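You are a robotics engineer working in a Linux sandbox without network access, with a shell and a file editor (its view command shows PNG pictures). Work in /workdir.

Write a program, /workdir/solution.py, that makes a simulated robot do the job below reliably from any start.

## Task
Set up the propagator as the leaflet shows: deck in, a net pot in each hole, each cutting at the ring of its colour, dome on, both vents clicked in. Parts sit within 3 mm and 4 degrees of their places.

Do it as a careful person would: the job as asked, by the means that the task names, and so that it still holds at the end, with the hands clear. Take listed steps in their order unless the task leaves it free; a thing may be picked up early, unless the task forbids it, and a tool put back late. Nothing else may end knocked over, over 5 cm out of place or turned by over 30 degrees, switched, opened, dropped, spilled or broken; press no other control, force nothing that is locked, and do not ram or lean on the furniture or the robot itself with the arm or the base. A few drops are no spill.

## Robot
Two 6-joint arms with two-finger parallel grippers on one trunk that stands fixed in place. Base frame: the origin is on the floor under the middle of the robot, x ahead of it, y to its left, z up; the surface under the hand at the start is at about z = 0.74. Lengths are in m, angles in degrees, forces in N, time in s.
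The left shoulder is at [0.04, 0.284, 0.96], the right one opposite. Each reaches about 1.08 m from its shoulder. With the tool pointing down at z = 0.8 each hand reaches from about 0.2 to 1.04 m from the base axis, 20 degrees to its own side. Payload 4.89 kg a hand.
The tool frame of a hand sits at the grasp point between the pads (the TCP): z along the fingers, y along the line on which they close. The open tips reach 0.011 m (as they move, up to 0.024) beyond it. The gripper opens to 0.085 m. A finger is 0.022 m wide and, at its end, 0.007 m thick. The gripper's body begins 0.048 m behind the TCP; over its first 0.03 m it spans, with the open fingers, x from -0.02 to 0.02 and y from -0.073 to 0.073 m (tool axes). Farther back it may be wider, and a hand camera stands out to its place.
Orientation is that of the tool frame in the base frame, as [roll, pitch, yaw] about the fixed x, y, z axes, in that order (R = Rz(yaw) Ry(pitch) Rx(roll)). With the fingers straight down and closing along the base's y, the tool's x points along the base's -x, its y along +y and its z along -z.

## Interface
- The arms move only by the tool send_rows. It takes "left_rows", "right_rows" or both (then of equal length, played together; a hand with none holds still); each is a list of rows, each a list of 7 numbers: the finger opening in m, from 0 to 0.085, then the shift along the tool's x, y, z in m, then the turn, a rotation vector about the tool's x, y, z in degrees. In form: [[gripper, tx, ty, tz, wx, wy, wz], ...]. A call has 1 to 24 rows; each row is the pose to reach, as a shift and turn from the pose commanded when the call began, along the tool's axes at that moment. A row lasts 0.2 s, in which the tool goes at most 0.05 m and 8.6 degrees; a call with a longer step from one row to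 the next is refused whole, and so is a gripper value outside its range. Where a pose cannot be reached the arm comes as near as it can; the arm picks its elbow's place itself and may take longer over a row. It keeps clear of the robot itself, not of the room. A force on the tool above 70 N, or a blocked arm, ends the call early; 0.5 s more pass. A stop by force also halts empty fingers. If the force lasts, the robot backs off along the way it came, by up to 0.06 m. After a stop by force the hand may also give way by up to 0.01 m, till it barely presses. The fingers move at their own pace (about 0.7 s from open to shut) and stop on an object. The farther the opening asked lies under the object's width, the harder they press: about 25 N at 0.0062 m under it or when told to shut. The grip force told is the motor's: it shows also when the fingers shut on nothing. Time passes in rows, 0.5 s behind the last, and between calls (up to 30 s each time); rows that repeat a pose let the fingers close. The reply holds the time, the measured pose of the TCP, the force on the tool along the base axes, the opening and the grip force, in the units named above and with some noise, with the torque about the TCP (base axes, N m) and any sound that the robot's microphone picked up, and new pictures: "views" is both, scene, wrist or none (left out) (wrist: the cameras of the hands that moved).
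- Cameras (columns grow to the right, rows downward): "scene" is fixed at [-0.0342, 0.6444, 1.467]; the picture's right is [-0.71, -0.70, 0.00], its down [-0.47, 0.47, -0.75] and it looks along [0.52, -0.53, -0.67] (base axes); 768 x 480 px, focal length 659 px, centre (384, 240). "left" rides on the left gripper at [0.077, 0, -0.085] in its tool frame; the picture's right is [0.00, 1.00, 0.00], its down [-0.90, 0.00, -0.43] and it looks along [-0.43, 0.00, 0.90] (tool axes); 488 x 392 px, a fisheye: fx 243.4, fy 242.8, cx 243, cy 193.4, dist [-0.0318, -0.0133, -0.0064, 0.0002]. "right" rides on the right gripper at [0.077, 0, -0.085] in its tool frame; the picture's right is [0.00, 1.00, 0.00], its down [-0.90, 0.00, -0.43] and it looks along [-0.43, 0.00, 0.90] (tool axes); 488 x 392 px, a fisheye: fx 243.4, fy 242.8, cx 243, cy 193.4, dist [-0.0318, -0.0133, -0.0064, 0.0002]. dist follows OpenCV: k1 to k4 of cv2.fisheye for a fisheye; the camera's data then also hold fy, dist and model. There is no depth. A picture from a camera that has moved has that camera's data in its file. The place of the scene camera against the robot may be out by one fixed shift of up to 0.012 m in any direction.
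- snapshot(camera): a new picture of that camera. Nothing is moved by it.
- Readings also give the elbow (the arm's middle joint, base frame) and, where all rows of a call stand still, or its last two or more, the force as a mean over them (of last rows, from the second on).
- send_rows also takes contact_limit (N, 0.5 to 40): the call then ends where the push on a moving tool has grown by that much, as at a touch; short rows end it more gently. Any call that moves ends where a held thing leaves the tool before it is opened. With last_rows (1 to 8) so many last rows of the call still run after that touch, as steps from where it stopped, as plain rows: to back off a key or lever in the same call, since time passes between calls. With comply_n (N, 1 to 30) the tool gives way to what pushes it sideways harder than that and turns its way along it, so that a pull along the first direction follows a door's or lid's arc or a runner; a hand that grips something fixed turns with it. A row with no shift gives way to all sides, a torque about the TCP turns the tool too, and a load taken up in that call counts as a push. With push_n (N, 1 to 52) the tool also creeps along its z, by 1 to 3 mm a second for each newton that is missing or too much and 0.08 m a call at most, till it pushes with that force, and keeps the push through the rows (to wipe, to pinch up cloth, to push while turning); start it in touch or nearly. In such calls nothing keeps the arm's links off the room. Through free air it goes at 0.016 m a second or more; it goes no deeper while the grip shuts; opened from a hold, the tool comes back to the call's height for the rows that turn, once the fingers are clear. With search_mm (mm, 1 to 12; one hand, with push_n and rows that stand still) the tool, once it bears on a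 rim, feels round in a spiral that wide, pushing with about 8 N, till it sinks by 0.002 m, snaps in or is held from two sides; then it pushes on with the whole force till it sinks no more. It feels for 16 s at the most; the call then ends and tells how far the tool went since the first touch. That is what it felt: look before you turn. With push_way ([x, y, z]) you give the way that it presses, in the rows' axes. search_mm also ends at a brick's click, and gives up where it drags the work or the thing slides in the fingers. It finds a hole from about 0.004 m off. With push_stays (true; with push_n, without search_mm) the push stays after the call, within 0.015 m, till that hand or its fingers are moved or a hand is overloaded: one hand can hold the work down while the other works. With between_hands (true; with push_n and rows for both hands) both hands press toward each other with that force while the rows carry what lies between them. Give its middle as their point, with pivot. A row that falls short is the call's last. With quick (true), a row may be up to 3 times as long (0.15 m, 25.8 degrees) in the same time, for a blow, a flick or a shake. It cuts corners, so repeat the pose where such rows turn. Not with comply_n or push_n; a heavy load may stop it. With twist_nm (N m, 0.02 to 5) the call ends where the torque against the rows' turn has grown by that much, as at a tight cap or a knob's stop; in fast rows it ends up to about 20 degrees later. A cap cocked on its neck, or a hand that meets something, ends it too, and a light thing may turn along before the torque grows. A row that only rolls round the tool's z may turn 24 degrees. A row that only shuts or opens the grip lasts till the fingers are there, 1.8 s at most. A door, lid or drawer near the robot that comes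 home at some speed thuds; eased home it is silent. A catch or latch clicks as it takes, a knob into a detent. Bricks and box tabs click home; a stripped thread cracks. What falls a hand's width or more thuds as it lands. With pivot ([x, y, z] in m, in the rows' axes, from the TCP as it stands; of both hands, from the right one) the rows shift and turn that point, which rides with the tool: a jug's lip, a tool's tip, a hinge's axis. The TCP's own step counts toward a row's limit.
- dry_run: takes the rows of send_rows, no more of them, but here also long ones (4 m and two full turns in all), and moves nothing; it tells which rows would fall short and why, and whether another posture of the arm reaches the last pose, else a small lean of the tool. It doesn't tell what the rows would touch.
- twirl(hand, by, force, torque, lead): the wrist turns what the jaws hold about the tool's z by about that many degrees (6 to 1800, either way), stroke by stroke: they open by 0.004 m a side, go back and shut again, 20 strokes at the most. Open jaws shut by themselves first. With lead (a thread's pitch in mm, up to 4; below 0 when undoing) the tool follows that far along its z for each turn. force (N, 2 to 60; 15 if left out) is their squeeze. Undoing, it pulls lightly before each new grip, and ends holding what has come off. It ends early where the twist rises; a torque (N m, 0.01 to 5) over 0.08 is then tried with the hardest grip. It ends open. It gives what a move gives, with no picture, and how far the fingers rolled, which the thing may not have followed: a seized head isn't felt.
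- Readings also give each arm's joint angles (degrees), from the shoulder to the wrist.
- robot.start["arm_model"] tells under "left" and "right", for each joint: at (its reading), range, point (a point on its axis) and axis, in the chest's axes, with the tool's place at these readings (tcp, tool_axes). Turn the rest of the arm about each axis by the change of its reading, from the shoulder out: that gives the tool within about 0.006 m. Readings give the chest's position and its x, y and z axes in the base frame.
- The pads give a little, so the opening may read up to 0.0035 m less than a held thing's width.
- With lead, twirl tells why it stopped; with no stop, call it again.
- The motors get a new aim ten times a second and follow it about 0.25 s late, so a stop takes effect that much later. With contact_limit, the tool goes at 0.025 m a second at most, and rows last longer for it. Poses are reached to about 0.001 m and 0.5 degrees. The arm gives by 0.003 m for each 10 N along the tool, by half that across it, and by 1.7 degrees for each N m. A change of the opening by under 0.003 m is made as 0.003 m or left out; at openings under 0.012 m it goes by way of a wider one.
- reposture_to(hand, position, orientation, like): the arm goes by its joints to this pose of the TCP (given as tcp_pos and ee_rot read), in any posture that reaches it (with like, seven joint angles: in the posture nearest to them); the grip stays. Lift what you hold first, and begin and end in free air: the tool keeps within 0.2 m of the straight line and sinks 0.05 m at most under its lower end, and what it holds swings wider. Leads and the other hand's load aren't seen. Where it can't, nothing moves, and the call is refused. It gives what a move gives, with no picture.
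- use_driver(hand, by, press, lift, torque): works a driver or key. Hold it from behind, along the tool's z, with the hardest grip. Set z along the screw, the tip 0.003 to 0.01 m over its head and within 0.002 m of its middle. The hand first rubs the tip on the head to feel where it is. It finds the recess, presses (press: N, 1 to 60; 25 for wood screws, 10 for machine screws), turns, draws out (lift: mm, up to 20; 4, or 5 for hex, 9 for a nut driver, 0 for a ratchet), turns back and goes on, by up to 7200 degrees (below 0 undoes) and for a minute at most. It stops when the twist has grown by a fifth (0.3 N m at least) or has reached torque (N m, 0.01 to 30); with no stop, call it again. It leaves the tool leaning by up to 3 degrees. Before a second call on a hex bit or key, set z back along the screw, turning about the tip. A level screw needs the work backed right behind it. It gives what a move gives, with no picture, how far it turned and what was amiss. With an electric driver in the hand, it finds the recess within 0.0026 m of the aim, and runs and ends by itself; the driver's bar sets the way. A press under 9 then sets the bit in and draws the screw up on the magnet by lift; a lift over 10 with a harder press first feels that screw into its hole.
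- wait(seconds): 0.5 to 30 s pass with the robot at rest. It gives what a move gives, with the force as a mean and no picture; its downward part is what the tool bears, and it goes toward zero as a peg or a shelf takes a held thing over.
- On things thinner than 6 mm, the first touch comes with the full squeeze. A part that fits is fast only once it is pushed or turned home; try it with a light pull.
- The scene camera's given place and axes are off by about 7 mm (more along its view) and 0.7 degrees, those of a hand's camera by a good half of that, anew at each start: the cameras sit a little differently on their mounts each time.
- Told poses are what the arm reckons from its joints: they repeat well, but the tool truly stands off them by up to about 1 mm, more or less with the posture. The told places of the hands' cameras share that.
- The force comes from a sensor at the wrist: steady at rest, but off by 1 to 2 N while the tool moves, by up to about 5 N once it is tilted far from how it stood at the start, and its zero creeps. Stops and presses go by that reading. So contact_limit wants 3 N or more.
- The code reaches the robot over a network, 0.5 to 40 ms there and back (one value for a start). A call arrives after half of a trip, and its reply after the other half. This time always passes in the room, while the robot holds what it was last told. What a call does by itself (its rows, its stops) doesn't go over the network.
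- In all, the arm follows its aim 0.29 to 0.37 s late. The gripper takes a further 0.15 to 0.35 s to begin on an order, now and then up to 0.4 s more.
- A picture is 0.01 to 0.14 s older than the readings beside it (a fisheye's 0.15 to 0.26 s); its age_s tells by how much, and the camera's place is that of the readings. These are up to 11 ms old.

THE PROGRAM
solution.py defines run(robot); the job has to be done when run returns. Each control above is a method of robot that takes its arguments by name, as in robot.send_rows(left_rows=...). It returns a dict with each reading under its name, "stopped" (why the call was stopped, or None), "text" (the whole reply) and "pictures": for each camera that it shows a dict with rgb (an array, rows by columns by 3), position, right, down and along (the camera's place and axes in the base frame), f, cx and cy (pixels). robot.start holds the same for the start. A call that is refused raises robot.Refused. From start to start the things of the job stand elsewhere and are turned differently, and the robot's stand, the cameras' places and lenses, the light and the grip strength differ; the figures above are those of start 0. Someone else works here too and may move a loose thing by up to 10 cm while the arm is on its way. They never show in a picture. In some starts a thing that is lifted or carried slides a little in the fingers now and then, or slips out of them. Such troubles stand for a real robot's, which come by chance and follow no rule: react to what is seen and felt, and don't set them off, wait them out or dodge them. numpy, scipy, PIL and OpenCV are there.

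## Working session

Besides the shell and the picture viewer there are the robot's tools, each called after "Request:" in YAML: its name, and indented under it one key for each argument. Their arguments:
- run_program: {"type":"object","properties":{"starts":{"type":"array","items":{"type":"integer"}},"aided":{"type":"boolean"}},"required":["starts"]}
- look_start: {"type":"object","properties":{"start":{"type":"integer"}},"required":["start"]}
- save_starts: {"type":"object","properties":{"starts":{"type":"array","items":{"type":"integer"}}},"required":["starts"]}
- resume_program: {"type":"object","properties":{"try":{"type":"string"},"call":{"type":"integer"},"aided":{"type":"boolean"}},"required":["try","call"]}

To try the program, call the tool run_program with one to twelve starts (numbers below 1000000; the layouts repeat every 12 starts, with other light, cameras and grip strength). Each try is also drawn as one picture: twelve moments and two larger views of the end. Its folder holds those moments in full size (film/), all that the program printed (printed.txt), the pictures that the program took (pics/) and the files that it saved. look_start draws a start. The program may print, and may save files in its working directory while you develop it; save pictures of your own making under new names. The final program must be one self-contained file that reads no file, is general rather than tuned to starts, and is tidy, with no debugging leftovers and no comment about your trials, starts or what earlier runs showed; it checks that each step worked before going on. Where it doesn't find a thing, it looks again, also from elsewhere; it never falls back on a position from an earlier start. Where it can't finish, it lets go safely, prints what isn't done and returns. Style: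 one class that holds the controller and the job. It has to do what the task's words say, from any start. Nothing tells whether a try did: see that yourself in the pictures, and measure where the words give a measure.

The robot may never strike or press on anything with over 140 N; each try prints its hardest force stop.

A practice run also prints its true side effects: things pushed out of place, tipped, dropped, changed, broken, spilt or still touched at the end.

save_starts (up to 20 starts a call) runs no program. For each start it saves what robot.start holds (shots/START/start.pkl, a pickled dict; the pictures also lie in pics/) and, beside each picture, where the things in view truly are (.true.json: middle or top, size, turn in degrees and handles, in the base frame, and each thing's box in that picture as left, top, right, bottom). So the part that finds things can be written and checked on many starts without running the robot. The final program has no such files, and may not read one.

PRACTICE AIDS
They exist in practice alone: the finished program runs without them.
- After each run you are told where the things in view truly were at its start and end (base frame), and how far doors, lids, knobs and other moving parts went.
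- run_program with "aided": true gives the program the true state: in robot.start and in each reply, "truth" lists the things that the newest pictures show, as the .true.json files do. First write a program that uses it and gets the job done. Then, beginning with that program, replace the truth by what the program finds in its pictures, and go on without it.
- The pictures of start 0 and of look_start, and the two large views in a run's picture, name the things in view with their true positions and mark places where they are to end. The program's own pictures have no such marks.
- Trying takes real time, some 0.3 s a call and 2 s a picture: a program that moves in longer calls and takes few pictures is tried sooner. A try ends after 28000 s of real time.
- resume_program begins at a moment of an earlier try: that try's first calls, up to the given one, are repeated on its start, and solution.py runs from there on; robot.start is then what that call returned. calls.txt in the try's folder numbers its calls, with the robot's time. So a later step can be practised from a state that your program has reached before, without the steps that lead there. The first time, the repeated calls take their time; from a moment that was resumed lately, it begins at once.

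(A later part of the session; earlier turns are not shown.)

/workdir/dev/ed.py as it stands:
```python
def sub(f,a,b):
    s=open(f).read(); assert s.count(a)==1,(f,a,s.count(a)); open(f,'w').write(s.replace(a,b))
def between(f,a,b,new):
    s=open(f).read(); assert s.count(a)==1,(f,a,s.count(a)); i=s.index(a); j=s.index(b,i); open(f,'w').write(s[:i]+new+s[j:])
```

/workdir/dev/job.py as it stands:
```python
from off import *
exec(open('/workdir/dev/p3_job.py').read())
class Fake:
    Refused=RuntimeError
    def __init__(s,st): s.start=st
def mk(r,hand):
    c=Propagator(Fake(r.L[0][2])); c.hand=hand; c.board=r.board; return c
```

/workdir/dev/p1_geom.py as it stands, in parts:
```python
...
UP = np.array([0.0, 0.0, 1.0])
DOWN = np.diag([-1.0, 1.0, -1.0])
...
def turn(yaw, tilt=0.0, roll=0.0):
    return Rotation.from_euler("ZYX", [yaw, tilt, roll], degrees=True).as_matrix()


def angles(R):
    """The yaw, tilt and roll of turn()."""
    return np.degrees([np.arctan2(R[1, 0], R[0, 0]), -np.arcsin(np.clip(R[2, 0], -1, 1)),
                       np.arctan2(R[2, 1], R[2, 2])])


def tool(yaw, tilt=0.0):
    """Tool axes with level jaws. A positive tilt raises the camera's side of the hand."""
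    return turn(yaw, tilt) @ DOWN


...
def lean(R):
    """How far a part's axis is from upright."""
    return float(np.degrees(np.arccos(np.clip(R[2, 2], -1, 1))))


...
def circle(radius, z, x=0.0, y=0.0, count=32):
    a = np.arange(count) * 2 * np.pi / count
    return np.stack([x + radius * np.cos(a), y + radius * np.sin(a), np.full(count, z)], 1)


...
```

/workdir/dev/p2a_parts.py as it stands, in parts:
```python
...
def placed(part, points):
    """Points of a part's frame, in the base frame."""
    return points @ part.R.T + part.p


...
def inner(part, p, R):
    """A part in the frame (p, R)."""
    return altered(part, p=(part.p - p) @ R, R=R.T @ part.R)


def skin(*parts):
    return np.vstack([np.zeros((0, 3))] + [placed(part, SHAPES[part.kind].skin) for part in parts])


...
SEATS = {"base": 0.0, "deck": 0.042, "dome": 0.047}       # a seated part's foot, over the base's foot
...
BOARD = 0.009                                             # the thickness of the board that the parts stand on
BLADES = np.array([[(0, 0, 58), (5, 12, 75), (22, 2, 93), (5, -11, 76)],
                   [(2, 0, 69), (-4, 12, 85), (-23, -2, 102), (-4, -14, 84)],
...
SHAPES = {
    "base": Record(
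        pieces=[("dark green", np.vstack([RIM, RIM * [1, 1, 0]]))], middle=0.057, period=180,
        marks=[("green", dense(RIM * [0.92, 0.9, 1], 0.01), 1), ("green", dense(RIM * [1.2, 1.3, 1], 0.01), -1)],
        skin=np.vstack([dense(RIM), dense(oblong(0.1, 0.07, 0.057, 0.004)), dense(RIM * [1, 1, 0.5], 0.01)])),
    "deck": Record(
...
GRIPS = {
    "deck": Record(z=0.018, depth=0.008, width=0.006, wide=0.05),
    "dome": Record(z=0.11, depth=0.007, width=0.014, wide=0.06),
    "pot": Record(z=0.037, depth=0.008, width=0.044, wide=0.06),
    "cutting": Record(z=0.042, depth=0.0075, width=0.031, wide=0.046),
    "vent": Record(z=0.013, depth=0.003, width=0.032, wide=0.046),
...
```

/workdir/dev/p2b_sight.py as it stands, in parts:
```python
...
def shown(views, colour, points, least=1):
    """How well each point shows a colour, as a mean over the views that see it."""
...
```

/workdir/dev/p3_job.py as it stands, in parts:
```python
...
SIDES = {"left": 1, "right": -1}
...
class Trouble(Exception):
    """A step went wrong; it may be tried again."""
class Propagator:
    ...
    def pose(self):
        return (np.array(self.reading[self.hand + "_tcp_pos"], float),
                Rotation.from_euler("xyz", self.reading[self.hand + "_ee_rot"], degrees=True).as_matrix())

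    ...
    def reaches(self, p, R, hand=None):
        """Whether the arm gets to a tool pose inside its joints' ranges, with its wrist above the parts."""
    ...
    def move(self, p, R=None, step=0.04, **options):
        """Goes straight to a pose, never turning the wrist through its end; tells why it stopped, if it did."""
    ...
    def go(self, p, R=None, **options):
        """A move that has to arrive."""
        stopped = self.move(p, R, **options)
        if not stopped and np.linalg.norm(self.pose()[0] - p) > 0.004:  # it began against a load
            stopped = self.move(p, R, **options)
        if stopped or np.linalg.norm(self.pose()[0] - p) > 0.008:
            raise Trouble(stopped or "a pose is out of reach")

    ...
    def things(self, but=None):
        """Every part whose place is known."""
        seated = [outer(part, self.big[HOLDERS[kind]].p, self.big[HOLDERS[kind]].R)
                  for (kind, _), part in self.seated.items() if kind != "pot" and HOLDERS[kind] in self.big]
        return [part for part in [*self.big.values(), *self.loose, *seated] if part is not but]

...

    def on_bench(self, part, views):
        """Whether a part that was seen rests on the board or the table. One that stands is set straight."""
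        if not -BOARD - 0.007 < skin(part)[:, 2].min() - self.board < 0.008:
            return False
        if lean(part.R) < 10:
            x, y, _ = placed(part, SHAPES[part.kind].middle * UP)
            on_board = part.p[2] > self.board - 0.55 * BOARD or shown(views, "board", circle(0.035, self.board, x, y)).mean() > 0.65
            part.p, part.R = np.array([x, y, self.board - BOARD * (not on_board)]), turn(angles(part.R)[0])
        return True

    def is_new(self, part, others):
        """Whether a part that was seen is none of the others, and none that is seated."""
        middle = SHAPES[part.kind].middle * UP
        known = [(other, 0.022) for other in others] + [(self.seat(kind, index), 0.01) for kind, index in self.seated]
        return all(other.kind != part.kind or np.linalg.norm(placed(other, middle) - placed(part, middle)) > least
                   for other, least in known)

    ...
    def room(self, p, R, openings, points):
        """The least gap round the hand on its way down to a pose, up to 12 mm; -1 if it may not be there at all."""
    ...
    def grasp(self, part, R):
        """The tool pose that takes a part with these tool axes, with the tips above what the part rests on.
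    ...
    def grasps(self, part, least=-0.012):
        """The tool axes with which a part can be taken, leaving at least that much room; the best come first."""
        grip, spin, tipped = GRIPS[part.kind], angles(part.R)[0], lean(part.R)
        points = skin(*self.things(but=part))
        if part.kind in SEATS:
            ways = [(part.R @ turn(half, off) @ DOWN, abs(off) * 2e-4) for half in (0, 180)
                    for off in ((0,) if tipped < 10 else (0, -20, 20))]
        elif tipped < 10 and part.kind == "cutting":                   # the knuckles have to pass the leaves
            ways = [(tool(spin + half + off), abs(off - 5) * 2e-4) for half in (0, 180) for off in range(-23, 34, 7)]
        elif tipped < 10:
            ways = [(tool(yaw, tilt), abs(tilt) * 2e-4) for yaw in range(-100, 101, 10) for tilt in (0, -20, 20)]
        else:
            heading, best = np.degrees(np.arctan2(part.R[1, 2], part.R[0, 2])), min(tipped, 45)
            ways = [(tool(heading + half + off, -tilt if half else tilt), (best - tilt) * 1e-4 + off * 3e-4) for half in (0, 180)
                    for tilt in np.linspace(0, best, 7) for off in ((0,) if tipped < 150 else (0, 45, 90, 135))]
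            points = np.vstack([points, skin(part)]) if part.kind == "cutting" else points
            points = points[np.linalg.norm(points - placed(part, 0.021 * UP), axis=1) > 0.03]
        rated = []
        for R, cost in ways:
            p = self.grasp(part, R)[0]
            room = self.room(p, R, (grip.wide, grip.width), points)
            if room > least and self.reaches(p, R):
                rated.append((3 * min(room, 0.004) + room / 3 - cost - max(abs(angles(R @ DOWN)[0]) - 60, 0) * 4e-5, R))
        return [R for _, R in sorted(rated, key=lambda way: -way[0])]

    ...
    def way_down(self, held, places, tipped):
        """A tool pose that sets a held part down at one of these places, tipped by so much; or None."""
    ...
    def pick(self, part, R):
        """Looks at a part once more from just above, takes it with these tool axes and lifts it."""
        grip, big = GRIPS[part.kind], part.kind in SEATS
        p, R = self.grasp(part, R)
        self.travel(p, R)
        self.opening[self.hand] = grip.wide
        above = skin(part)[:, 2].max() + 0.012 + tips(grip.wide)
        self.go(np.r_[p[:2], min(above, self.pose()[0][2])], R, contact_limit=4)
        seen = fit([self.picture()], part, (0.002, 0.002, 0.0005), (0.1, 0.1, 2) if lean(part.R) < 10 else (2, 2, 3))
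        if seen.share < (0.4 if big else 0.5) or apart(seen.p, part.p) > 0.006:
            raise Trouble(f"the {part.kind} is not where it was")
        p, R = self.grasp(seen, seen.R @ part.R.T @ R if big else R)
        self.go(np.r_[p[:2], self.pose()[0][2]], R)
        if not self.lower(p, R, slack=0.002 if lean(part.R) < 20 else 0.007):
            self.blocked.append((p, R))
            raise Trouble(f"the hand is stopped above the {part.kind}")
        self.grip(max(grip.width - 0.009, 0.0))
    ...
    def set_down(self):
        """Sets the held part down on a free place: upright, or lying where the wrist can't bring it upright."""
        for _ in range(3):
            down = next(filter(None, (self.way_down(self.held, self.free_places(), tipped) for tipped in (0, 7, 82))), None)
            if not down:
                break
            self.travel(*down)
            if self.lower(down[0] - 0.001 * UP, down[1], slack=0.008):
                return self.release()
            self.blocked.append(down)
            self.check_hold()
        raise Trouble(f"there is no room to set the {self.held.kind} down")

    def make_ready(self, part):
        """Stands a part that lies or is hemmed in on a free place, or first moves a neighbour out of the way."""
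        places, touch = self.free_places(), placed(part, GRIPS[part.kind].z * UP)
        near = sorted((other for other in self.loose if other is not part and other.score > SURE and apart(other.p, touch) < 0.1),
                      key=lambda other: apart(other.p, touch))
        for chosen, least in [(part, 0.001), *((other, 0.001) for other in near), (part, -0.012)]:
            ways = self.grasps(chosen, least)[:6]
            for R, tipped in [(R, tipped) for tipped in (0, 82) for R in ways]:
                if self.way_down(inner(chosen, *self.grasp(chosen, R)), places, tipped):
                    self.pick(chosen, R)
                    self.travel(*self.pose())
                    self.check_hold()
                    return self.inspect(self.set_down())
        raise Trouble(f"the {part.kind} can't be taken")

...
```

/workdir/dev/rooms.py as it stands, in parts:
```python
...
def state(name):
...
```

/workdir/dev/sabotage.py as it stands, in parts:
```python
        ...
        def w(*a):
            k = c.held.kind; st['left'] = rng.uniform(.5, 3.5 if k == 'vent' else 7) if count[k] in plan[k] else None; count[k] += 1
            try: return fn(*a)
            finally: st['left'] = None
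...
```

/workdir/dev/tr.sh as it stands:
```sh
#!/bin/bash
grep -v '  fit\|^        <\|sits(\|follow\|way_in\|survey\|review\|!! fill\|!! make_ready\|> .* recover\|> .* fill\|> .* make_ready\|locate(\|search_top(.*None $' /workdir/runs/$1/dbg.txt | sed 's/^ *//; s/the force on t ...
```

```bash
cd /workdir/dev; for r in 018_start59 018_start60 018_start65 017_start61 017_start54 017_start55 017_start57 017_start58; do echo == $r; ./tr.sh $r | grep 'pick <vent\|DROPPED vent\|END' | cut -c1-150; done; ./tr.sh 018_start62 | tail -30
```

```text
== 018_start59
[623 1103s] > right pick <vent [559.5, 93.0, 749.5] y-1.3 l0.0 s0.83 err[-0.5, 1.0, 1.0] t0> R[0.0, -0.0, 0.0]
[633] DROPPED vent at [0.642 0.055 0.965]
[660 1165s] > left pick <vent [581.9, 54.9, 749.5] y-1.0 l0.0 s0.71 err[-1.1, 0.9, 1.0] t0> R[-20.0, -20.0, -0.0]
[683 1210s] > left pick <vent [474.3, 48.0, 749.5] y3.7 l0.0 s0.56> R[-60.0, -0.0, 0.0]
[699 1241s] > left pick <vent [510.0, 265.6, 749.5] y0.8 l0.0 s0.81 err[0.0, 0.6, 1.0] t0> R[-60.0, -0.0, 0.0]
[710] DROPPED vent at [0.521 0.258 0.959]
[739 1308s] > left pick <vent [542.0, 342.3, 749.5] y-7.3 l0.0 s0.86 err[-0.0, 1.3, 1.0] t0> R[-60.0, -0.0, 0.0]
END calls 766 sim 1368 s real 2275 s
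== 018_start60
[496 887s] > left pick <vent [459.5, 41.8, 749.4] y7.2 l0.0 s0.78 err[-0.5, -0.2, 0.9] t0> R[0.0, -0.0, 0.0]
[506] DROPPED vent at [0.474 0.035 0.965]
[533 947s] > right pick <vent [472.9, 36.7, 749.4] y3.3 l0.0 s0.75 err[-0.1, 0.7, 0.9] t0> R[-40.0, -0.0, 0.0]
[549 978s] > right pick <vent [374.2, 42.8, 749.4] y1.3 l0.0 s0.64> R[-60.0, -0.0, 0.0]
[560] DROPPED vent at [0.425 0.056 0.965]
[588 1039s] > left pick <vent [401.8, 48.4, 749.4] y-1.3 l0.0 s0.80> R[-60.0, -0.0, 0.0]
END calls 615 sim 1092 s real 1787 s
== 018_start65
[509 903s] > left pick <vent [511.5, -107.8, 749.0] y-1.0 l0.0 s0.69 err[1.5, 0.2, 0.5] t0> R[10.0, -0.0, 0.0]
[518] DROPPED vent at [ 0.511 -0.107  0.927]
[546 964s] > right pick <vent [510.8, -110.1, 749.0] y6.4 l0.0 s0.81 err[0.8, -0.1, 0.5] t0> R[10.0, -0.0, 0.0]
[562 995s] > right pick <vent [454.7, -107.9, 749.0] y4.1 l0.0 s0.78> R[-60.0, -0.0, 0.0]
[573] DROPPED vent at [ 0.566 -0.109  0.958]
[601 1058s] > left pick <vent [513.3, -106.9, 749.0] y-0.0 l0.0 s0.74> R[10.0, -0.0, 0.0]
END calls 628 sim 1110 s real 1812 s
== 017_start61
[537 918s] > left pick <vent [428.8, 137.9, 749.6] y0.2 l0.0 s0.84 err[0.8, -0.1, 1.1] t0> R[-30.0, -20.0, 0.0]
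[560 963s] > left pick <vent [341.7, 100.5, 749.6] y-0.1 l0.0 s0.79> R[-60.0, -0.0, 0.0]
[570] DROPPED vent at [0.353 0.104 0.963]
[597 1022s] > right pick <vent [355.5, 104.1, 749.6] y-0.2 l0.0 s0.79> R[-60.0, -0.0, 0.0]
[614 1060s] > left pick <vent [360.0, 464.3, 749.6] y0.2 l0.0 s0.88 err[-0.0, -0.7, 1.1] t0> R[-60.0, -0.0, 0.0]
END calls 641 sim 1111 s real 1855 s
== 017_start54
[773 1393s] > right pick <vent [418.8, 14.0, 749.8] y0.2 l0.0 s0.86 err[1.8, -1.0, 1.3] t0> R[-50.0, -0.0, 0.0]
[789 1429s] > right pick <vent [329.3, 31.1, 749.8] y0.0 l0.0 s0.81> R[-60.0, -0.0, 0.0]
[800] DROPPED vent at [ 0.532 -0.037  0.966]
[827 1493s] > left pick <vent [458.1, -12.2, 749.8] y-0.1 l0.0 s0.70> R[-10.0, -20.0, 0.0]
[850 1540s] > left pick <vent [377.2, 183.4, 749.8] y0.2 l0.0 s0.76> R[-60.0, -0.0, 0.0]
END calls 877 sim 1592 s real 2620 s
== 017_start55
[643 1097s] > right pick <vent [491.5, 5.0, 749.1] y-0.1 l0.0 s0.82 err[-1.5, -2.0, 0.6] t0> R[-40.0, -0.0, 0.0]
[652] DROPPED vent at [0.493 0.006 0.964]
[679 1154s] > left pick <vent [551.2, 13.8, 749.1] y0.3 l0.0 s0.93 err[2.2, -1.2, 0.6] t180> R[0.0, -0.0, 0.0]
[730 1270s] > right pick <vent [548.4, 12.9, 749.1] y-0.1 l0.0 s0.98 err[-1.6, -2.1, 0.6] t180> R[0.0, -0.0, 0.0]
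[766 1325s] > left pick <vent [552.0, 7.5, 749.1] y0.1 l0.0 s0.91 err[2.0, -0.5, 0.6] t180> R[40.0, -0.0, 0.0]
[802 1381s] > right pick <vent [435.3, 4.5, 749.1] y0.0 l0.0 s0.78> R[-60.0, -0.0, 0.0]
[818 1412s] > right pick <vent [551.5, 3.4, 767.4] y180.0 l178.7 s0.94 err[-1.4, -1.4, -0.1] t180> R[-64.8, -45.0, 0.0]
[856 1471s] > left pick <vent [556.6, -1.1, 749.1] y0.1 l0.0 s0.94 err[1.6, -1.1, 0.6] t180> R[-30.0, -20.0, 0.0]
[900 1539s] > right pick <vent [570.1, -37.1, 749.1] y-0.0 l0.0 s0.70 err[-2.9, -3.1, -6.4] t90> R[-10.0, -20.0, 0.0]
[938 1598s] > left pick <vent [571.4, -35.8, 749.1] y-0.0 l0.0 s0.76 err[-1.6, -1.8, -6.4] t90> R[-10.0, -20.0, 0.0]
[976 1657s] > right pick <vent [570.1, -37.0, 749.1] y-0.1 l0.0 s0.72 err[-2.9, -3.0, -6.4] t90> R[-10.0, -20.0, 0.0]
[1015 1716s] > left pick <vent [571.0, -36.0, 749.1] y-0.1 l0.0 s0.78 err[-2.0, -2.0, -6.4] t90> R[-10.0, -20.0, 0.0]
[1055 1779s] > right pick <vent [569.5, -36.6, 749.1] y0.0 l0.0 s0.76 err[-3.5, -2.6, -6.4] t90> R[-10.0, -20.0, 0.0]
[1094 1838s] > left pick <vent [570.6, -35.9, 749.1] y-0.0 l0.0 s0.77 err[-2.4, -1.9, -6.4] t90> R[-10.0, -20.0, 0.0]
[1133 1899s] > right pick <vent [569.4, -36.7, 749.1] y-0.1 l0.0 s0.72 err[-3.6, -2.7, -6.4] t90> R[-10.0, -20.0, 0.0]
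[1173 1963s] > left pick <vent [570.3, -35.1, 749.1] y0.0 l0.0 s0.70 err[-2.7, -1.1, -6.4] t90> R[-10.0, -20.0, 0.0]
END calls 1180 sim 1980 s real 3381 s
== 017_start57
[276 491s] > left pick <vent [426.4, 39.6, 749.3] y-0.1 l0.0 s0.76 err[0.4, -0.4, 0.8] t0> R[60.0, -0.0, 0.0]
END calls 866 sim 1497 s real 2292 s
== 017_start58
[644 1146s] > left pick <vent [558.7, 63.0, 749.1] y-0.2 l0.0 s0.80 err[2.7, -1.0, 0.6] t0> R[-60.0, -0.0, 0.0]
[660 1176s] > left pick <vent [493.6, 2.3, 749.1] y-0.1 l0.0 s0.66> R[-60.0, -0.0, 0.0]
[671] DROPPED vent at [0.558 0.018 0.964]
[704 1245s] > right pick <vent [456.6, -41.6, 740.1] y0.1 l0.0 s0.85> R[-60.0, -0.0, 0.0]
[738 1300s] > left pick <vent [456.3, -42.8, 740.1] y0.0 l0.0 s0.93> R[-30.0, -0.0, 0.0]
[788 1406s] > right pick <vent [453.4, -40.5, 763.9] y-180.0 l175.9 s0.93> R[-54.9, 45.0, 0.0]
[823 1464s] > left pick <vent [453.5, -40.8, 762.6] y179.9 l176.6 s0.89> R[64.3, 45.0, 0.0]
[857 1518s] > right pick <vent [452.5, -41.0, 740.1] y0.2 l0.0 s0.89> R[-30.0, -0.0, 0.0]
[893 1577s] > left pick <vent [579.5, -1.4, 749.1] y0.2 l0.0 s0.99> R[0.0, -0.0, 0.0]
[928 1633s] > right pick <vent [577.8, -4.2, 749.1] y-0.0 l0.0 s0.97> R[40.0, -0.0, 0.0]
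[963 1689s] > left pick <vent [579.3, -3.2, 749.1] y0.1 l0.0 s0.98> R[-40.0, -0.0, 0.0]
[998 1748s] > right pick <vent [576.3, -3.1, 749.1] y0.1 l0.0 s0.99> R[-40.0, -0.0, 0.0]
END calls 1009 sim 1771 s real 3040 s
[285] release() = <lime [605.8, 99.2, 766.8] y4.6 l0.1 s0.91 err[-0.3, 0.2, 2.8] t0> 
[286 530s] > right pick <marbled [512.3, -70.4, 749.8] y97.4 l0.0 s0.82 err[-1.7, 0.6, 0.8] t0> R[-77.6, -0.0, 0.0]
[293] lower() = True [512.9, -71.0, 808.9] f[0.2, -0.3, 0.1] t[0.07, 0.01, 0.0]
[295] pick() = None held <marbled [-0.1, 0.1, 59.0] y5.0 l179.9 s0.71> w30.0 -> <marbled [512.5, -71.6, 779.0] y97.2 l0.1 s0.71 err[-0.4, -0.5, 1.0] t0>
[298] check_hold() = view held <marbled [-0.1, 0.1, 59.0] y5.0 l179.9 s0.87> w30.0 -> <marbled [671.3, 39.3, 834.2] y-154.8 l0.1 s0.87 err[0.3, -0.8, 1.2] t0>
[301] lower() = True [671.9, 39.2, 824.4] f[-0.3, 0.1, 0.0] t[-0.02, -0.05, -0.01]
[303] release() = <marbled [671.9, 39.3, 765.4] y-155.3 l0.1 s0.87 err[-0.1, -0.8, 1.4] t0> 
[304 564s] > right pick <marbled [442.8, -196.7, 749.8] y-166.2 l0.0 s0.86 err[-1.2, 0.3, 0.8] t0> R[18.8, -0.0, 0.0]
[311] lower() = True [443.2, -196.6, 808.2] f[0.5, -0.1, -0.1] t[0.02, 0.07, -0.03]
[313] pick() = None held <marbled [-0.0, 0.1, 58.3] y5.0 l179.8 s0.75> w30.8 -> <marbled [443.7, -197.0, 779.9] y-166.2 l0.1 s0.75 err[-0.3, -0.1, 0.9] t0>
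[316] check_hold() = view held <marbled [-0.0, 0.1, 58.3] y5.0 l179.8 s0.83> w30.8 -> <marbled [607.6, 39.1, 866.7] y144.6 l0.4 s0.83 err[0.2, -0.1, 0.7] t1>
[319] lower() = True [606.0, 39.0, 824.5] f[-0.3, -0.7, 0.2] t[0.11, -0.06, 0.0]
[321] release() = <marbled [606.4, 39.0, 766.2] y145.2 l0.4 s0.83 err[-0.9, -0.1, 2.2] t0> 
[322 595s] > right pick <purple [440.9, -125.8, 749.8] y-151.9 l0.0 s0.89 err[-1.1, 0.2, 0.8] t0> R[33.1, -0.0, 0.0]
[329] lower() = True [441.0, -125.2, 807.8] f[0.3, -0.4, 0.8] t[0.05, 0.04, -0.01]
[331] pick() = None held <purple [-0.3, 0.1, 58.0] y5.2 l179.7 s0.91> w30.4 -> <purple [441.2, -125.1, 780.0] y-152.2 l0.0 s0.91 err[-0.8, -0.1, 1.0] t0>
[334] DROPPED cutting at [ 0.51  -0.094  0.892]
[363 660s] > right pick <purple [461.8, -117.3, 749.8] y-168.8 l0.0 s0.88 err[-0.2, -1.3, 0.8] t0> R[16.2, -0.0, 0.0]
[369] lower() = True [461.7, -115.9, 808.5] f[0.0, 0.2, 0.4] t[-0.01, -0.01, 0.0]
[371] pick() = None held <purple [-0.0, 0.4, 58.7] y5.5 l179.5 s0.88> w30.4 -> <purple [461.4, -116.1, 779.6] y-169.1 l0.0 s0.88 err[-0.6, -0.1, 0.6] t0>
[374] DROPPED cutting at [ 0.488 -0.104  0.893]
[463 824s] > right pick <purple [425.7, -329.6, 749.8] y-34.2 l0.0 s0.89 err[-1.3, 0.4, 0.8] t0> R[-29.2, -0.0, 0.0]
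[469] lower() = True [426.1, -330.4, 807.7] f[0.0, 0.4, 0.2] t[-0.06, 0.0, -0.01]
[471] pick() = None held <purple [0.1, 0.1, 57.8] y-175.1 l179.9 s0.92> w30.8 -> <purple [426.1, -330.5, 779.5] y-34.4 l0.0 s0.92 err[0.1, 0.5, 0.5] t0>
[474] check_hold() = view held <purple [0.1, 0.1, 57.8] y-175.1 l179.9 s0.84> w30.8 -> <purple [671.0, -21.4, 835.1] y-44.8 l0.4 s0.84 err[0.0, 0.3, 1.1] t0>
[477] lower() = True [672.5, -20.7, 825.0] f[-0.2, 0.2, 0.4] t[-0.02, -0.05, 0.01]
[479] release() = <purple [672.7, -20.8, 767.2] y-44.8 l0.2 s0.84 err[-0.5, 0.3, 3.2] t0> 
[605] search_top(deck cutting) = None <marbled [656.5, 33.5, 773.4] y-98.5 l19.0 s0.54 err[0.5, -1.0, 6.6] t0>
[615] search_top(dome cutting) = None <marbled [656.5, 33.5, 773.4] y-98.5 l19.0 s0.54 err[0.5, -1.0, 6.6] t0>
END calls 1275 sim 2179 s real 3347 s
```

```bash
cd /workdir/dev; ls -t | head -50; grep -l PRESET *.py; cat rooms.py; cat build.sh; ls /workdir/runs
```

```text
sabotage.py
p2b_sight.py
t.py
p2a_parts.py
e.py
p3_job.py
tr.sh
harness.py
rooms.py
p3_job_v3.py
cr.py
mm.py
w4.py
p3_job_v2.py
w3.py
w2.py
w1.py
calls.py
v9.py
v8.py
v7.py
v6.py
v5.py
v4.py
v3.py
holdstat.py
v2.py
moved.py
v1.py
u8.py
job.py
u7.py
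off.py
data.py
ed.py
u6.py
u5.py
u4.py
u3.py
resume.py
p1_geom.py
p3_job_v1.py
u2.py
u1.py
build.sh
t6.py
t12.py
t10.py
t11.py
harness.py
resume.py
sabotage.py
import sys
from job import *
def parse(line):
    out=[]
    for m in re.finditer(r'<(\w+) \[([^\]]*)\] y(\S+) l([\d.]+)',line):
        k=m[1]; kind='cutting' if k in RINGS else k
        out.append(Record(kind=kind,colour=k if k in RINGS else None,p=np.array(eval(m[2]))/1000,R=turn(float(m[3]),float(m[4])),score=1.0,yellow=0.6 if k=='lime' else .3))
    return out
def state(name):
    r=Run(name); T=open(r.dir+'/dbg.txt').read().split('\n')
    i=next(i for i,l in enumerate(T) if re.search(r'> \w+ (pick|right) <pot',l))
    j=max(k for k in range(i) if 'survey(' in T[k]); loose=[]
    for l in T[j+1:]:
        if not l.startswith('        <'): break
        loose+=parse(l)
    c=mk(r,'left'); c.reading=r.L[0][2]
    for l in T[:i]:
        for k in ('base','deck','dome'):
            if 'locate(%s) ='%k in l: c.big[k]=parse(l)[0]
    for p in loose:
        if p.kind=='dome': c.big.setdefault('dome',p)
    c.loose=[p for p in loose if p.kind!='dome']; c.centre=c.big['base'].p[:2]
    return c
if __name__=='__main__':
  for name in sys.argv[1:]:
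    c=state(name); out=[]; t0=time.time()
    for kind,colour in [('pot',None)]*6+[('cutting',k) for k in RINGS for _ in (0,1)]+[('dome',0)]+[('vent',None)]*2:
        if kind=='dome':
            c.big['dome']=Record(kind='dome',p=c.big['base'].p+SEATS['dome']*UP,R=c.big['base'].R); continue
        ps=[p for p in c.loose if p.kind==kind and p.colour==colour]
        if not ps: out.append('?'); continue
        part=min(ps,key=lambda p:(lean(p.R)>20,apart(p.p,c.big['base'].p)))
        c.hand='left' if part.p[1]>c.centre[1] else 'right'
        if lean(part.R)>20: out.append(kind[0]+':L')
        else:
            w=c.grasps(part); g=GRIPS[kind]
            out.append('%s:%s'%(kind[0],'none' if not w else '%.0f%s'%(1000*c.room(*c.grasp(part,w[0]),(g.wide,g.width),skin(*c.things(but=part))),'t' if lean(w[0]@DOWN)>5 else '')))
        c.loose=[p for p in c.loose if p is not part]
    print(name,int(name.split('start')[1])%12,' '.join(out),'%.1fs'%(time.time()-t0))
#!/bin/bash
cd /workdir/dev
if [ "$1" = final ]; then cat p1_geom.py p2a_parts.py p2b_sight.py p3_job.py > ../solution.py
else cat p1_geom.py p2a_parts.py p2b_sight.py p3_job.py harness.py $1 > ../solution.py; fi
python -m py_compile ../solution.py && wc -l ../solution.py
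002_start6
003_start0
004_start0
005_start0
006_start0
007_start0
008_start0
009_start0
010_start12
010_start13
010_start14
010_start15
010_start16
010_start17
010_start18
010_start19
010_start20
010_start21
010_start22
010_start23
011_start4
012_start4
013_start4
014_start24
014_start25
014_start26
014_start27
014_start29
014_start30
015_start28
015_start31
015_start32
015_start33
015_start34
015_start35
015_start37
015_start39
015_start42
016_start48
016_start49
016_start50
016_start51
016_start52
016_start53
017_start54
017_start55
017_start56
017_start57
017_start58
017_start61
018_start59
018_start60
018_start62
018_start63
018_start64
018_start65
```

```bash
cd /workdir/dev; cat resume.py; cat job.py off.py data.py | head -120
```

```text
def PRESET(c):
    import pickle
    r = c.robot
    st = dict(r.start)
    st['pictures'] = {h: r.snapshot(camera=h)['pictures'][h] for h in SIDES}
    print('arm_model' in st, list(st)[:30])
    st.setdefault('arm_model', ARM)
    r.start = st
    begin = c.begin
    def b():
        begin(); c.locate('deck')
        if c.in_base('deck'):
            c.assembled.add('deck'); c.review()
    c.begin = b
ARM = {'left': {'at': [0.19, 14.06, 0.0, 88.71, 102.69, 90.02, 0.16], 'range': [[-170.0, 170.0], [-95.0, 112.0], [0.0, 0.0], [2.0, 164.0], [-66.0, 273.0], [-170.0, 170.0], [-175.0, 175.0]], 'point': [[0.06, 0.42, 0.0], [0.0595, 0.282, 0.0], [0.0595, 0.282, 0.0], [0.1632, 0.4126, 0.4123], [0.5455, 0.4114, 0.3256], [0.5451, 0.2844, 0.3256], [0.645, 0.284, 0.2255]], 'axis': [[0.0, 0.0, -1.0], [0.0034, 1.0, 0.0], [0.0, 0.0, 0.0], [0.0034, 1.0, 0.0], [-0.0034, -1.0, 0.0], [1.0, -0.0034, -0.0014], [0.0014, -0.0003, 1.0]], 'slides': [False, False, False, False, False, False, False], 'tcp': [0.6448, 0.2841, 0.0834], 'tool_axes': [[-1.0,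 0.0006, 0.0014], [0.0006, 1.0, 0.0003], [-0.0014, 0.0003, -1.0]]}, 'right': {'at': [-5.7, 12.65, 0.0, 93.4, 106.06, 90.0, -5.74], 'range': [[-170.0, 170.0], [-95.0, 112.0], [0.0, 0.0], [2.0, 164.0], [-66.0, 273.0], [-170.0, 170.0], [-175.0, 175.0]], 'point': [[0.06, -0.42, 0.0], [0.0737, -0.2827, 0.0], [0.0737, -0.2827, 0.0], [0.1533, -0.4223, 0.4147], [0.5282, -0.4597, 0.3063], [0.5408, -0.3333, 0.3063], [0.6403, -0.3433, 0.2064]], 'axis': [[0.0, 0.0, 1.0], [0.0993, 0.9951, 0.0], [0.0, 0.0, 0.0], [0.0993, 0.9951, 0.0], [-0.0993, -0.9951, 0.0], [-0.9951, 0.0993, -0.0003], [0.0003, 0.0, -1.0]], 'slides': [False, False, False, False, False, False, False], 'tcp': [0.6404, -0.3433, 0.0643], 'tool_axes': [[-1.0, -0.0007, -0.0003], [-0.0007, 1.0, 0.0], [0.0003, 0.0, -1.0]]}}
from off import *
exec(open('/workdir/dev/p3_job.py').read())
class Fake:
    Refused=RuntimeError
    def __init__(s,st): s.start=st
def mk(r,hand):
    c=Propagator(Fake(r.L[0][2])); c.hand=hand; c.board=r.board; return c
"""offline loader: execs the parts"""
import pickle, sys, time
from data import *
exec(''.join(open('/workdir/dev/'+f).read() for f in ('p1_geom.py','p2a_parts.py','p2b_sight.py')))
np.set_printoptions(linewidth=220,suppress=True)
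GRID=np.stack([*np.meshgrid(np.linspace(.42,.66,25),np.linspace(-.4,.4,80)),np.full((80,25),.745)],-1)
def mkview(hand,pic,e,off,tint=None):
    v=new_view(pic); mount(v,off)
    p=np.array(e[hand+'_tcp_pos']); R=Rotation.from_euler('xyz',e[hand+'_ee_rot'],degrees=True).as_matrix()
    for box in hand_corners(e[hand+'_gripper_width'])[:16]: hide(v,box@R.T+p)
    v.tint=board_tint(v,GRID) if tint is None else tint
    balance(v,v.tint); v.raw=pic['rgb']; return v
def overlay(v,parts,scale=3,half=40,centre=None,reach=2):
    c=project(v,placed(parts[0],SHAPES[parts[0].kind].middle*UP)) if centre is None else np.array(centre,float)
    M=np.array([[scale,0,scale*(half-c[0])],[0,scale,scale*(half-c[1])]])
    im=cv2.warpAffine(np.clip(v.rgb*200*(0.6+0.4*v.seen[...,None]),0,255).astype(np.uint8),M,(int(2*half*scale),)*2,flags=cv2.INTER_CUBIC)
    def dot(u,col):
        u=M[:,:2]@u+M[:,2]; cv2.circle(im,(int(u[0]*16),int(u[1]*16)),14,col,-1,cv2.LINE_AA,4)
    for part in parts:
        P,n,o=edges(v,part,reach); uv=project(v,placed(part,P))
        for u,a,b in zip(uv,n,o): dot(u,(0,255,0) if abs(b)<0.9 else (255,0,0))
        if part.kind=='cutting':
            for u in project(v,placed(part,LEAVES)): dot(u,(0,200,255))
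    return im
def nomview(hand,pic,off,width=.085,tint=None):
    C=np.array([pic['right'],pic['down'],pic['along']]).T; N=np.array([[0,1,0],[-.9,0,-.433],[-.433,0,.9]]).T
    u,_,vt=np.linalg.svd(C@N.T); R=u@vt; p=np.array(pic['position'])-R@[.077,0,-.085]
    e={hand+'_tcp_pos':p,hand+'_ee_rot':Rotation.from_matrix(R).as_euler('xyz',degrees=True),hand+'_gripper_width':width}
    return mkview(hand,rd(pic),e,off,tint)
import re
class Run:
    """views of a logged run by harness call number"""
    def __init__(s,name):
        s.L=load(name); s.dir=glob.glob('/workdir/runs/'+name+'*')[0]; s.off={}; s.tint={}
        for m in re.finditer(r'\[(\d+)\] calibrate\(\).* off \[(.*)\] board (\S+)',open(s.dir+'/dbg.txt').read()):
            n=int(m[1]); h=list(s.L[n][2]['pictures'])[0]; s.off[h]=np.array(eval(m[2]))/1000; s.board=float(m[3])
        s.shots=[i for i,(n,k,e) in enumerate(s.L) if n=='send_rows' and e.get('pictures')]
    def hand(s,i): return list(s.L[i][2]['pictures'])[0]
    def view(s,i):
        h=s.hand(i); e=s.L[i][2]
        if h not in s.tint:
            j=next(j for j in s.shots if s.hand(j)==h); s.tint[h]=mkview(h,rd(s.L[j][2]['pictures'][h]),s.L[j][2],np.zeros(6)).tint
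        v=mkview(h,rd(e['pictures'][h]),e,s.off.get(h,np.zeros(6)),s.tint[h])
        v.tcp=np.array(e[h+'_tcp_pos']); v.tool=Rotation.from_euler('xyz',e[h+'_ee_rot'],degrees=True).as_matrix(); return v
    def views(s,a,b): return [s.view(i) for i in s.shots if a<=i<=b]
    def truth(s,i,word=''): 
        while not s.L[i][2].get('truth'): i-=1
        return [t for t in s.L[i][2]['truth'] if word in t['name']]
def img(v): return np.clip(v.rgb*200,0,255)
import pickle, cv2, json, glob, os, numpy as np
def pics(run):
    """[(number, hand, picture dict)] from the pics folder"""
    out=[]
    for f in sorted(glob.glob(run+'/pics/*.json')):
        if f.endswith('.true.json'): continue
        b=os.path.basename(f)[:-5]; n,h=b.split('_')[:2]
        d=json.load(open(f)); d['file']=f[:-5]+'.png'; out.append((int(n),h,d))
    return sorted(out,key=lambda t:t[0])
def rd(d):
    if 'rgb' not in d: d['rgb']=cv2.imread(d['file'])[...,::-1].copy()
    return d
def load(path):
    """the calls of a run; pictures get their file (matched by camera place, in order)"""
    if not path.endswith('.pkl'): path=glob.glob('/workdir/runs/'+path+'*')[0]+'/log.pkl'
    out=[]; P=pics(os.path.dirname(path)); k=0
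    with open(path,'rb') as f:
        while True:
            try: name,kw,e=pickle.load(f)
            except EOFError: break
            for c,p in e.get('pictures',{}).items():
                if 'rgb' in p: p['rgb']=cv2.imdecode(p['rgb'],1)
                else:
                    m=[j for j,(n,h,d) in enumerate(P) if h==c and np.allclose(d['position'],p['position'],atol=1e-6) and d.get('age_s')==p.get('age_s')]
                    m=[j for j in m if j>=k] or m
                    if m: p['file']=P[m[0]][2]['file']; k=m[0]
            out.append((name,kw,e))
    return out
def montage(ims,cols,path,scale=1.0):
    ims=[np.asarray(i) for i in ims]; ims=[np.stack([i]*3,-1) if i.ndim==2 else i for i in ims]
    h=max(i.shape[0] for i in ims); w=max(i.shape[1] for i in ims); rows=(len(ims)+cols-1)//cols
    M=np.zeros((rows*h,cols*w,3),np.uint8)
    for k,i in enumerate(ims): M[k//cols*h:k//cols*h+i.shape[0],k%cols*w:k%cols*w+i.shape[1]]=np.clip(i,0,255)
    if scale!=1: M=cv2.resize(M,None,fx=scale,fy=scale,interpolation=cv2.INTER_AREA if scale<1 else cv2.INTER_CUBIC)
    cv2.imwrite(path,M[...,::-1])
```

```bash
cd /workdir/dev; cp p3_job.py p3_job_v4.py; cat > e.py <<'EOF'
from ed import *
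f='p3_job.py'
between(f,'    def on_bench(self','    def is_new(self','''    def on_bench(self, part, views):
        """Whether a part that was seen rests on the table, the board or a stand. One that is upright is set straight."""
        rise = skin(part)[:, 2].min() - self.board
        if not -BOARD - 0.007 < rise < STAND + 0.004:
            return False
        if lean(part.R) < 10:
            x, y, _ = placed(part, SHAPES[part.kind].middle * UP)
            on_board = rise > -0.55 * BOARD or shown(views, "board", circle(0.035, self.board, x, y)).mean() > 0.65
            part.p = np.array([x, y, self.board + (STAND if rise > 0.008 else 0 if on_board else -BOARD)])
            part.R = turn(angles(part.R)[0])
        return True

''')
between(f,'''        elif tipped < 10:
            ways = [(tool(yaw, tilt)''','''        rated = []
        for R, cost''','''        elif tipped < 10:
            ways = [(tool(yaw, tilt), abs(tilt) * 2e-4) for yaw in range(-100, 101, 10) for tilt in (0, -20, 20)]
        elif tipped > 160:                 # the more the hand leans, the farther it can turn the part over
            ways = [(tool(yaw, tilt), -abs(tilt) * 1e-4) for yaw in range(-100, 101, 10) for tilt in (-45, -38, 38, 45)]
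        else:
            heading, best = np.degrees(np.arctan2(part.R[1, 2], part.R[0, 2])), min(tipped, 45)
            ways = [(tool(heading + half, -tilt if half else tilt), (best - tilt) * 1e-4)
                    for half in (0, 180) for tilt in np.linspace(0, best, 7)]
            points = np.vstack([points, skin(part)]) if part.kind == "cutting" else points
            points = points[np.linalg.norm(points - placed(part, 0.021 * UP), axis=1) > 0.03]
''')
sub(f,'''        self.go(np.r_[p[:2], min(above, self.pose()[0][2])], R, contact_limit=4)
''','''        if self.move(np.r_[p[:2], min(above, self.pose()[0][2])], R, contact_limit=4):
            self.blocked.append((p, R))
            raise Trouble(f"the hand is stopped on its way to the {part.kind}")
''')
sub('p2a_parts.py','''BLADES = np''','''STAND = 0.0115                                            # the height of the cuttings' ring stands
BLADES = np''')
EOF
python e.py; cat ed.py; grep -n "STAND" p*.py | head
cat > t.py <<'EOF'
from rooms import *
c=state('018_start64')
c.big['dome']=Record(kind='dome',p=c.big['base'].p+SEATS['dome']*UP,R=c.big['base'].R); c.loose=[]
part=Record(kind='vent',colour=None,p=np.array([.4962,.0171,.7684]),R=turn(178,179.9),score=1)
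for h in SIDES:
    c.hand=h; t0=time.time(); w=c.grasps(part,0.001); g=GRIPS['vent']
    print(h,time.time()-t0,[(angles(R@DOWN).round().tolist(),round(1000*c.room(*c.grasp(part,R),(g.wide,g.width),skin(*c.things())),1)) for R in w[:6]])
    places=[np.array([.5,.2*SIDES[h],c.board]),np.array([.45,.25*SIDES[h],c.board])]
    for R in w[:3]:
        d=c.way_down(inner(part,*c.grasp(part,R)),places,82); print(d and (d[0],angles(d[1]@DOWN)))
EOF
export OMP_NUM_THREADS=1 OPENBLAS_NUM_THREADS=1; timeout 200 python t.py
```

```text
def sub(f,a,b):
    s=open(f).read(); assert s.count(a)==1,(f,a,s.count(a)); open(f,'w').write(s.replace(a,b))
def between(f,a,b,new):
    s=open(f).read(); assert s.count(a)==1,(f,a,s.count(a)); i=s.index(a); j=s.index(b,i); open(f,'w').write(s[:i]+new+s[j:])
p2a_parts.py:57:STAND = 0.0115                                            # the height of the cuttings' ring stands
p3_job.py:319:        if not -BOARD - 0.007 < rise < STAND + 0.004:
p3_job.py:324:            part.p = np.array([x, y, self.board + (STAND if rise > 0.008 else 0 if on_board else -BOARD)])
left 0.21419405937194824 []
right 0.20844173431396484 []
```

```bash
cd /workdir/dev; cat > t.py <<'EOF'
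from rooms import *
c=state('018_start64')
c.big['dome']=Record(kind='dome',p=c.big['base'].p+SEATS['dome']*UP,R=c.big['base'].R); c.loose=[]
part=Record(kind='vent',colour=None,p=np.array([.4962,.0171,.7684]),R=turn(178,179.9),score=1)
g=GRIPS['vent']
for h in SIDES:
    c.hand=h
    for tilt in (-45,-38,-20,0,20,38,45):
        print(h,tilt,' '.join('%d:%.0f%s'%(y,1000*c.room(*c.grasp(part,tool(y,tilt)),(g.wide,g.width),skin(*c.things())),'' if c.reaches(*c.grasp(part,tool(y,tilt))) else 'x') for y in list(range(-40,41,10))+[-170,170]))
EOF
export OMP_NUM_THREADS=1 OPENBLAS_NUM_THREADS=1; timeout 200 python t.py
```

```text
left -45 -40:-1x -30:2x -20:5x -10:7x 0:10x 10:8x 20:5x 30:1x 40:-2 -170:-20x 170:-39x
left -38 -40:-3x -30:0x -20:3x -10:5x 0:8x 10:6x 20:3x 30:0 40:-3 -170:-19x 170:-38x
left -20 -40:-6 -30:-5 -20:-1 -10:3 0:6 10:2 20:-2 30:-5 40:-5 -170:-31 170:-31x
left 0 -40:-15 -30:-14 -20:-14 -10:-12 0:-12 10:-12 20:-14 30:-14 40:-16 -170:-12 170:-12x
left 20 -40:-38 -30:-35 -20:-32 -10:-31 0:-29 10:-31 20:-32 30:-35 40:-39 -170:-17 170:-17x
left 38 -40:-20 -30:-38 -20:-39 -10:-38 0:-35 10:-19 20:-18 30:-29 40:-39 -170:6x 170:5x
left 45 -40:-20 -30:-38 -20:-40 -10:-39 0:-34 10:-20 20:-24 30:-38 40:-39 -170:8x 170:7x
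right -45 -40:-1 -30:2x -20:5x -10:7x 0:10x 10:8x 20:5x 30:1x 40:-2x -170:-20x 170:-39x
right -38 -40:-3 -30:0 -20:3x -10:5x 0:8x 10:6x 20:3x 30:0x 40:-3x -170:-19x 170:-38
right -20 -40:-6 -30:-5 -20:-1 -10:3 0:6 10:2 20:-2 30:-5 40:-5 -170:-31x 170:-31
right 0 -40:-15 -30:-14 -20:-14 -10:-12 0:-12 10:-12 20:-14 30:-14 40:-16 -170:-12x 170:-12
right 20 -40:-38 -30:-35 -20:-32 -10:-31 0:-29 10:-31 20:-32 30:-35 40:-39 -170:-17x 170:-17
right 38 -40:-20 -30:-38 -20:-39 -10:-38 0:-35 10:-19 20:-18 30:-29 40:-39 -170:6x 170:5x
right 45 -40:-20 -30:-38 -20:-40 -10:-39 0:-34 10:-20 20:-24 30:-38 40:-39 -170:8x 170:7x
```

```bash
cd /workdir/dev; cat > e.py <<'EOF'
from ed import *
f='p3_job.py'
sub(f,'for tilt in (-45, -38, 38, 45)]','for tilt in (-45, -20, 20, 45)]')
sub(f,'for tipped in (0, 7, 82))), None)','for tipped in (0, 7, 82, 180))), None)')
sub(f,'for R, tipped in [(R, tipped) for tipped in (0, 82) for R in ways]:','for R, tipped in [(R, tipped) for tipped in (0, 82, 180) for R in ways]:')
sub(f,'"""Sets the held part down on a free place: upright, or lying where the wrist can\'t bring it upright."""','"""Sets the held part down on a free place, as near to upright as the wrist can bring it."""')
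EOF
python e.py
cat > t.py <<'EOF'
from rooms import *
c=state('018_start64')
c.big['dome']=Record(kind='dome',p=c.big['base'].p+SEATS['dome']*UP,R=c.big['base'].R); c.loose=[]
for kind,z in (('vent',.7684),('pot',.788)):
 for xy in ((.4962,.0171),(.5,.2),(.42,-.2),(.35,0),(.6,.3)):
  part=Record(kind=kind,colour=None,p=np.array([*xy,z]),R=turn(178,179.9),score=1)
  for h in SIDES:
    if xy[1]*SIDES[h]<-.1: continue
    c.hand=h; t0=time.time(); w=c.grasps(part,0.001); g=GRIPS[kind]
    print(kind,xy,h,[(angles(R@DOWN)[:2].round().tolist(),round(1000*c.room(*c.grasp(part,R),(g.wide,g.width),skin(*c.things())),1)) for R in w[:4]],end=' ')
    places=[np.array([.5,.2*SIDES[h],c.board]),np.array([.45,.25*SIDES[h],c.board])]
    for t,R in [(t,R) for t in (0,82,180) for R in w[:6]]:
        d=c.way_down(inner(part,*c.grasp(part,R)),places,t)
        if d: print(t,angles(R@DOWN)[:2].round(),d[0].round(3),angles(d[1]@DOWN)[:2].round()); break
    else: print('none')
EOF
export OMP_NUM_THREADS=1 OPENBLAS_NUM_THREADS=1; timeout 200 python t.py
```

```text
vent (0.4962, 0.0171) left [([0.0, -20.0], 5.6), ([-10.0, -20.0], 2.9), ([10.0, -20.0], 2.2)] 180 [  0. -20.] [0.499 0.2   0.778] [  0. -20.]
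vent (0.4962, 0.0171) right [([0.0, -20.0], 5.6), ([-10.0, -20.0], 2.9), ([10.0, -20.0], 2.2)] 180 [  0. -20.] [ 0.449 -0.25   0.778] [  0. -20.]
vent (0.5, 0.2) left [([-20.0, 45.0], 12.0), ([-10.0, 45.0], 12.0), ([0.0, 45.0], 12.0), ([10.0, 45.0], 12.0)] 180 [-20.  45.] [0.461 0.25  0.777] [ 0. 45.]
vent (0.42, -0.2) right [([-60.0, -45.0], 12.0), ([-60.0, 45.0], 12.0), ([-50.0, -45.0], 12.0), ([-50.0, 45.0], 12.0)] 82 [-60. -45.] [ 0.45  -0.228  0.774] [90. 53.]
vent (0.35, 0) left [([-60.0, 45.0], 12.0), ([-50.0, 45.0], 12.0), ([30.0, -45.0], 12.0), ([40.0, -45.0], 12.0)] 82 [ 30. -45.] [0.45  0.228 0.774] [-90.  53.]
vent (0.35, 0) right [([-60.0, -45.0], 12.0), ([-60.0, 45.0], 12.0), ([-50.0, -45.0], 12.0), ([-50.0, 45.0], 12.0)] 82 [-60. -45.] [ 0.45  -0.228  0.774] [90. 53.]
vent (0.6, 0.3) left [([-60.0, 45.0], 12.0), ([-50.0, 45.0], 12.0), ([0.0, 45.0], 12.0), ([10.0, 45.0], 12.0)] 180 [-60.  45.] [0.461 0.25  0.777] [ 0. 45.]
pot (0.4962, 0.0171) left [([0.0, -20.0], 6.6), ([-10.0, -20.0], 2.8), ([10.0, -20.0], 2.1)] 180 [  0. -20.] [0.498 0.2   0.777] [  0. -20.]
pot (0.4962, 0.0171) right [([0.0, -20.0], 6.6), ([-10.0, -20.0], 2.8), ([10.0, -20.0], 2.1)] 180 [  0. -20.] [ 0.448 -0.25   0.777] [  0. -20.]
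pot (0.5, 0.2) left [([-20.0, 45.0], 12.0), ([-10.0, 45.0], 12.0), ([0.0, 45.0], 12.0), ([10.0, 45.0], 12.0)] 180 [-20.  45.] [0.464 0.25  0.776] [ 0. 45.]
pot (0.42, -0.2) right [([-60.0, -45.0], 12.0), ([-60.0, 45.0], 12.0), ([-50.0, -45.0], 12.0), ([-50.0, 45.0], 12.0)] 82 [-60. -45.] [ 0.45  -0.238  0.782] [90. 53.]
pot (0.35, 0) left [([-60.0, 45.0], 12.0), ([-50.0, 45.0], 12.0), ([30.0, -45.0], 12.0), ([40.0, -45.0], 12.0)] 82 [ 30. -45.] [0.45  0.238 0.782] [-90.  53.]
pot (0.35, 0) right [([-60.0, -45.0], 12.0), ([-60.0, 45.0], 12.0), ([-50.0, -45.0], 12.0), ([-50.0, 45.0], 12.0)] 82 [-60. -45.] [ 0.45  -0.238  0.782] [90. 53.]
pot (0.6, 0.3) left [([-60.0, 45.0], 12.0), ([-50.0, 45.0], 12.0), ([0.0, 45.0], 12.0), ([10.0, 45.0], 12.0)] 180 [-60.  45.] [0.464 0.25  0.776] [ 0. 45.]
```

```bash
cd /workdir/dev; cat > e.py <<'EOF'
from ed import *
f='p3_job.py'
sub(f,'''        elif tipped > 160:                 # the more the hand leans, the farther it can turn the part over
            ways = [(tool(yaw, tilt), -abs(tilt) * 1e-4) for yaw in range(-100, 101, 10) for tilt in (-45, -20, 20, 45)]''',
'''        elif tipped > 160:                                             # taken with the camera low, it can be turned far
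            ways = [(tool(yaw, tilt), tilt * 1e-4) for yaw in range(-100, 101, 10) for tilt in (-45, -38, -20, 0)]''')
EOF
python e.py; export OMP_NUM_THREADS=1 OPENBLAS_NUM_THREADS=1; timeout 200 python t.py | grep vent; grep -n "^\[55[0-9]\|^ *\[55[0-9]" /workdir/runs/018_start64/dbg.txt | head; sed -n 548,556p /workdir/runs/018_start64/calls.txt | cut -c1-160
```

```text
vent (0.4962, 0.0171) left [([0.0, -20.0], 5.6), ([-10.0, -20.0], 2.9), ([10.0, -20.0], 2.2)] 180 [  0. -20.] [0.499 0.2   0.778] [  0. -20.]
vent (0.4962, 0.0171) right [([0.0, -20.0], 5.6), ([-10.0, -20.0], 2.9), ([10.0, -20.0], 2.2)] 180 [  0. -20.] [ 0.449 -0.25   0.778] [  0. -20.]
vent (0.5, 0.2) left [([60.0, -45.0], 12.0), ([70.0, -45.0], 12.0), ([-60.0, -38.0], 12.0), ([40.0, -38.0], 12.0)] 82 [ 60. -45.] [0.45  0.228 0.774] [-90.  53.]
vent (0.42, -0.2) right [([-60.0, -45.0], 12.0), ([-50.0, -45.0], 12.0), ([-70.0, -45.0], 12.0), ([70.0, -45.0], 12.0)] 82 [-60. -45.] [ 0.45  -0.228  0.774] [90. 53.]
vent (0.35, 0) left [([30.0, -45.0], 12.0), ([40.0, -45.0], 12.0), ([50.0, -45.0], 12.0), ([60.0, -45.0], 12.0)] 82 [ 30. -45.] [0.45  0.228 0.774] [-90.  53.]
vent (0.35, 0) right [([-60.0, -45.0], 12.0), ([-50.0, -45.0], 12.0), ([-40.0, -45.0], 12.0), ([-30.0, -45.0], 12.0)] 82 [-60. -45.] [ 0.45  -0.228  0.774] [90. 53.]
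vent (0.6, 0.3) left [([-70.0, -45.0], 12.0), ([70.0, -45.0], 12.0), ([-60.0, -38.0], 12.0), ([-50.0, -38.0], 12.0)] 82 [-70. -45.] [0.45  0.272 0.774] [90. 53.]
483:  [551] release() = <vent [591.8, 48.5, 887.8] y117.8 l0.1 s0.80> 
484:[551 966s] > right fill vent 1
485:  [551 966s] > right make_ready <vent [497.1, 16.3, 767.9] y178.3 l179.9 s0.95 err[1.1, 0.3, 0.4] t180>
486:  [551] !! make_ready: the vent can't be taken
487:[551] !! fill: the vent can't be taken
488:[551 966s] > right recover 
489:[554 971s] > right fill vent 1
548 961.1 s send_rows
549 963.7 s send_rows
550 965.0 s send_rows
551 966.2 s send_rows
552 969.3 s send_rows
553 970.1 s send_rows
554 971.0 s send_rows
555 973.5 s send_rows
556 974.3 s send_rows
```

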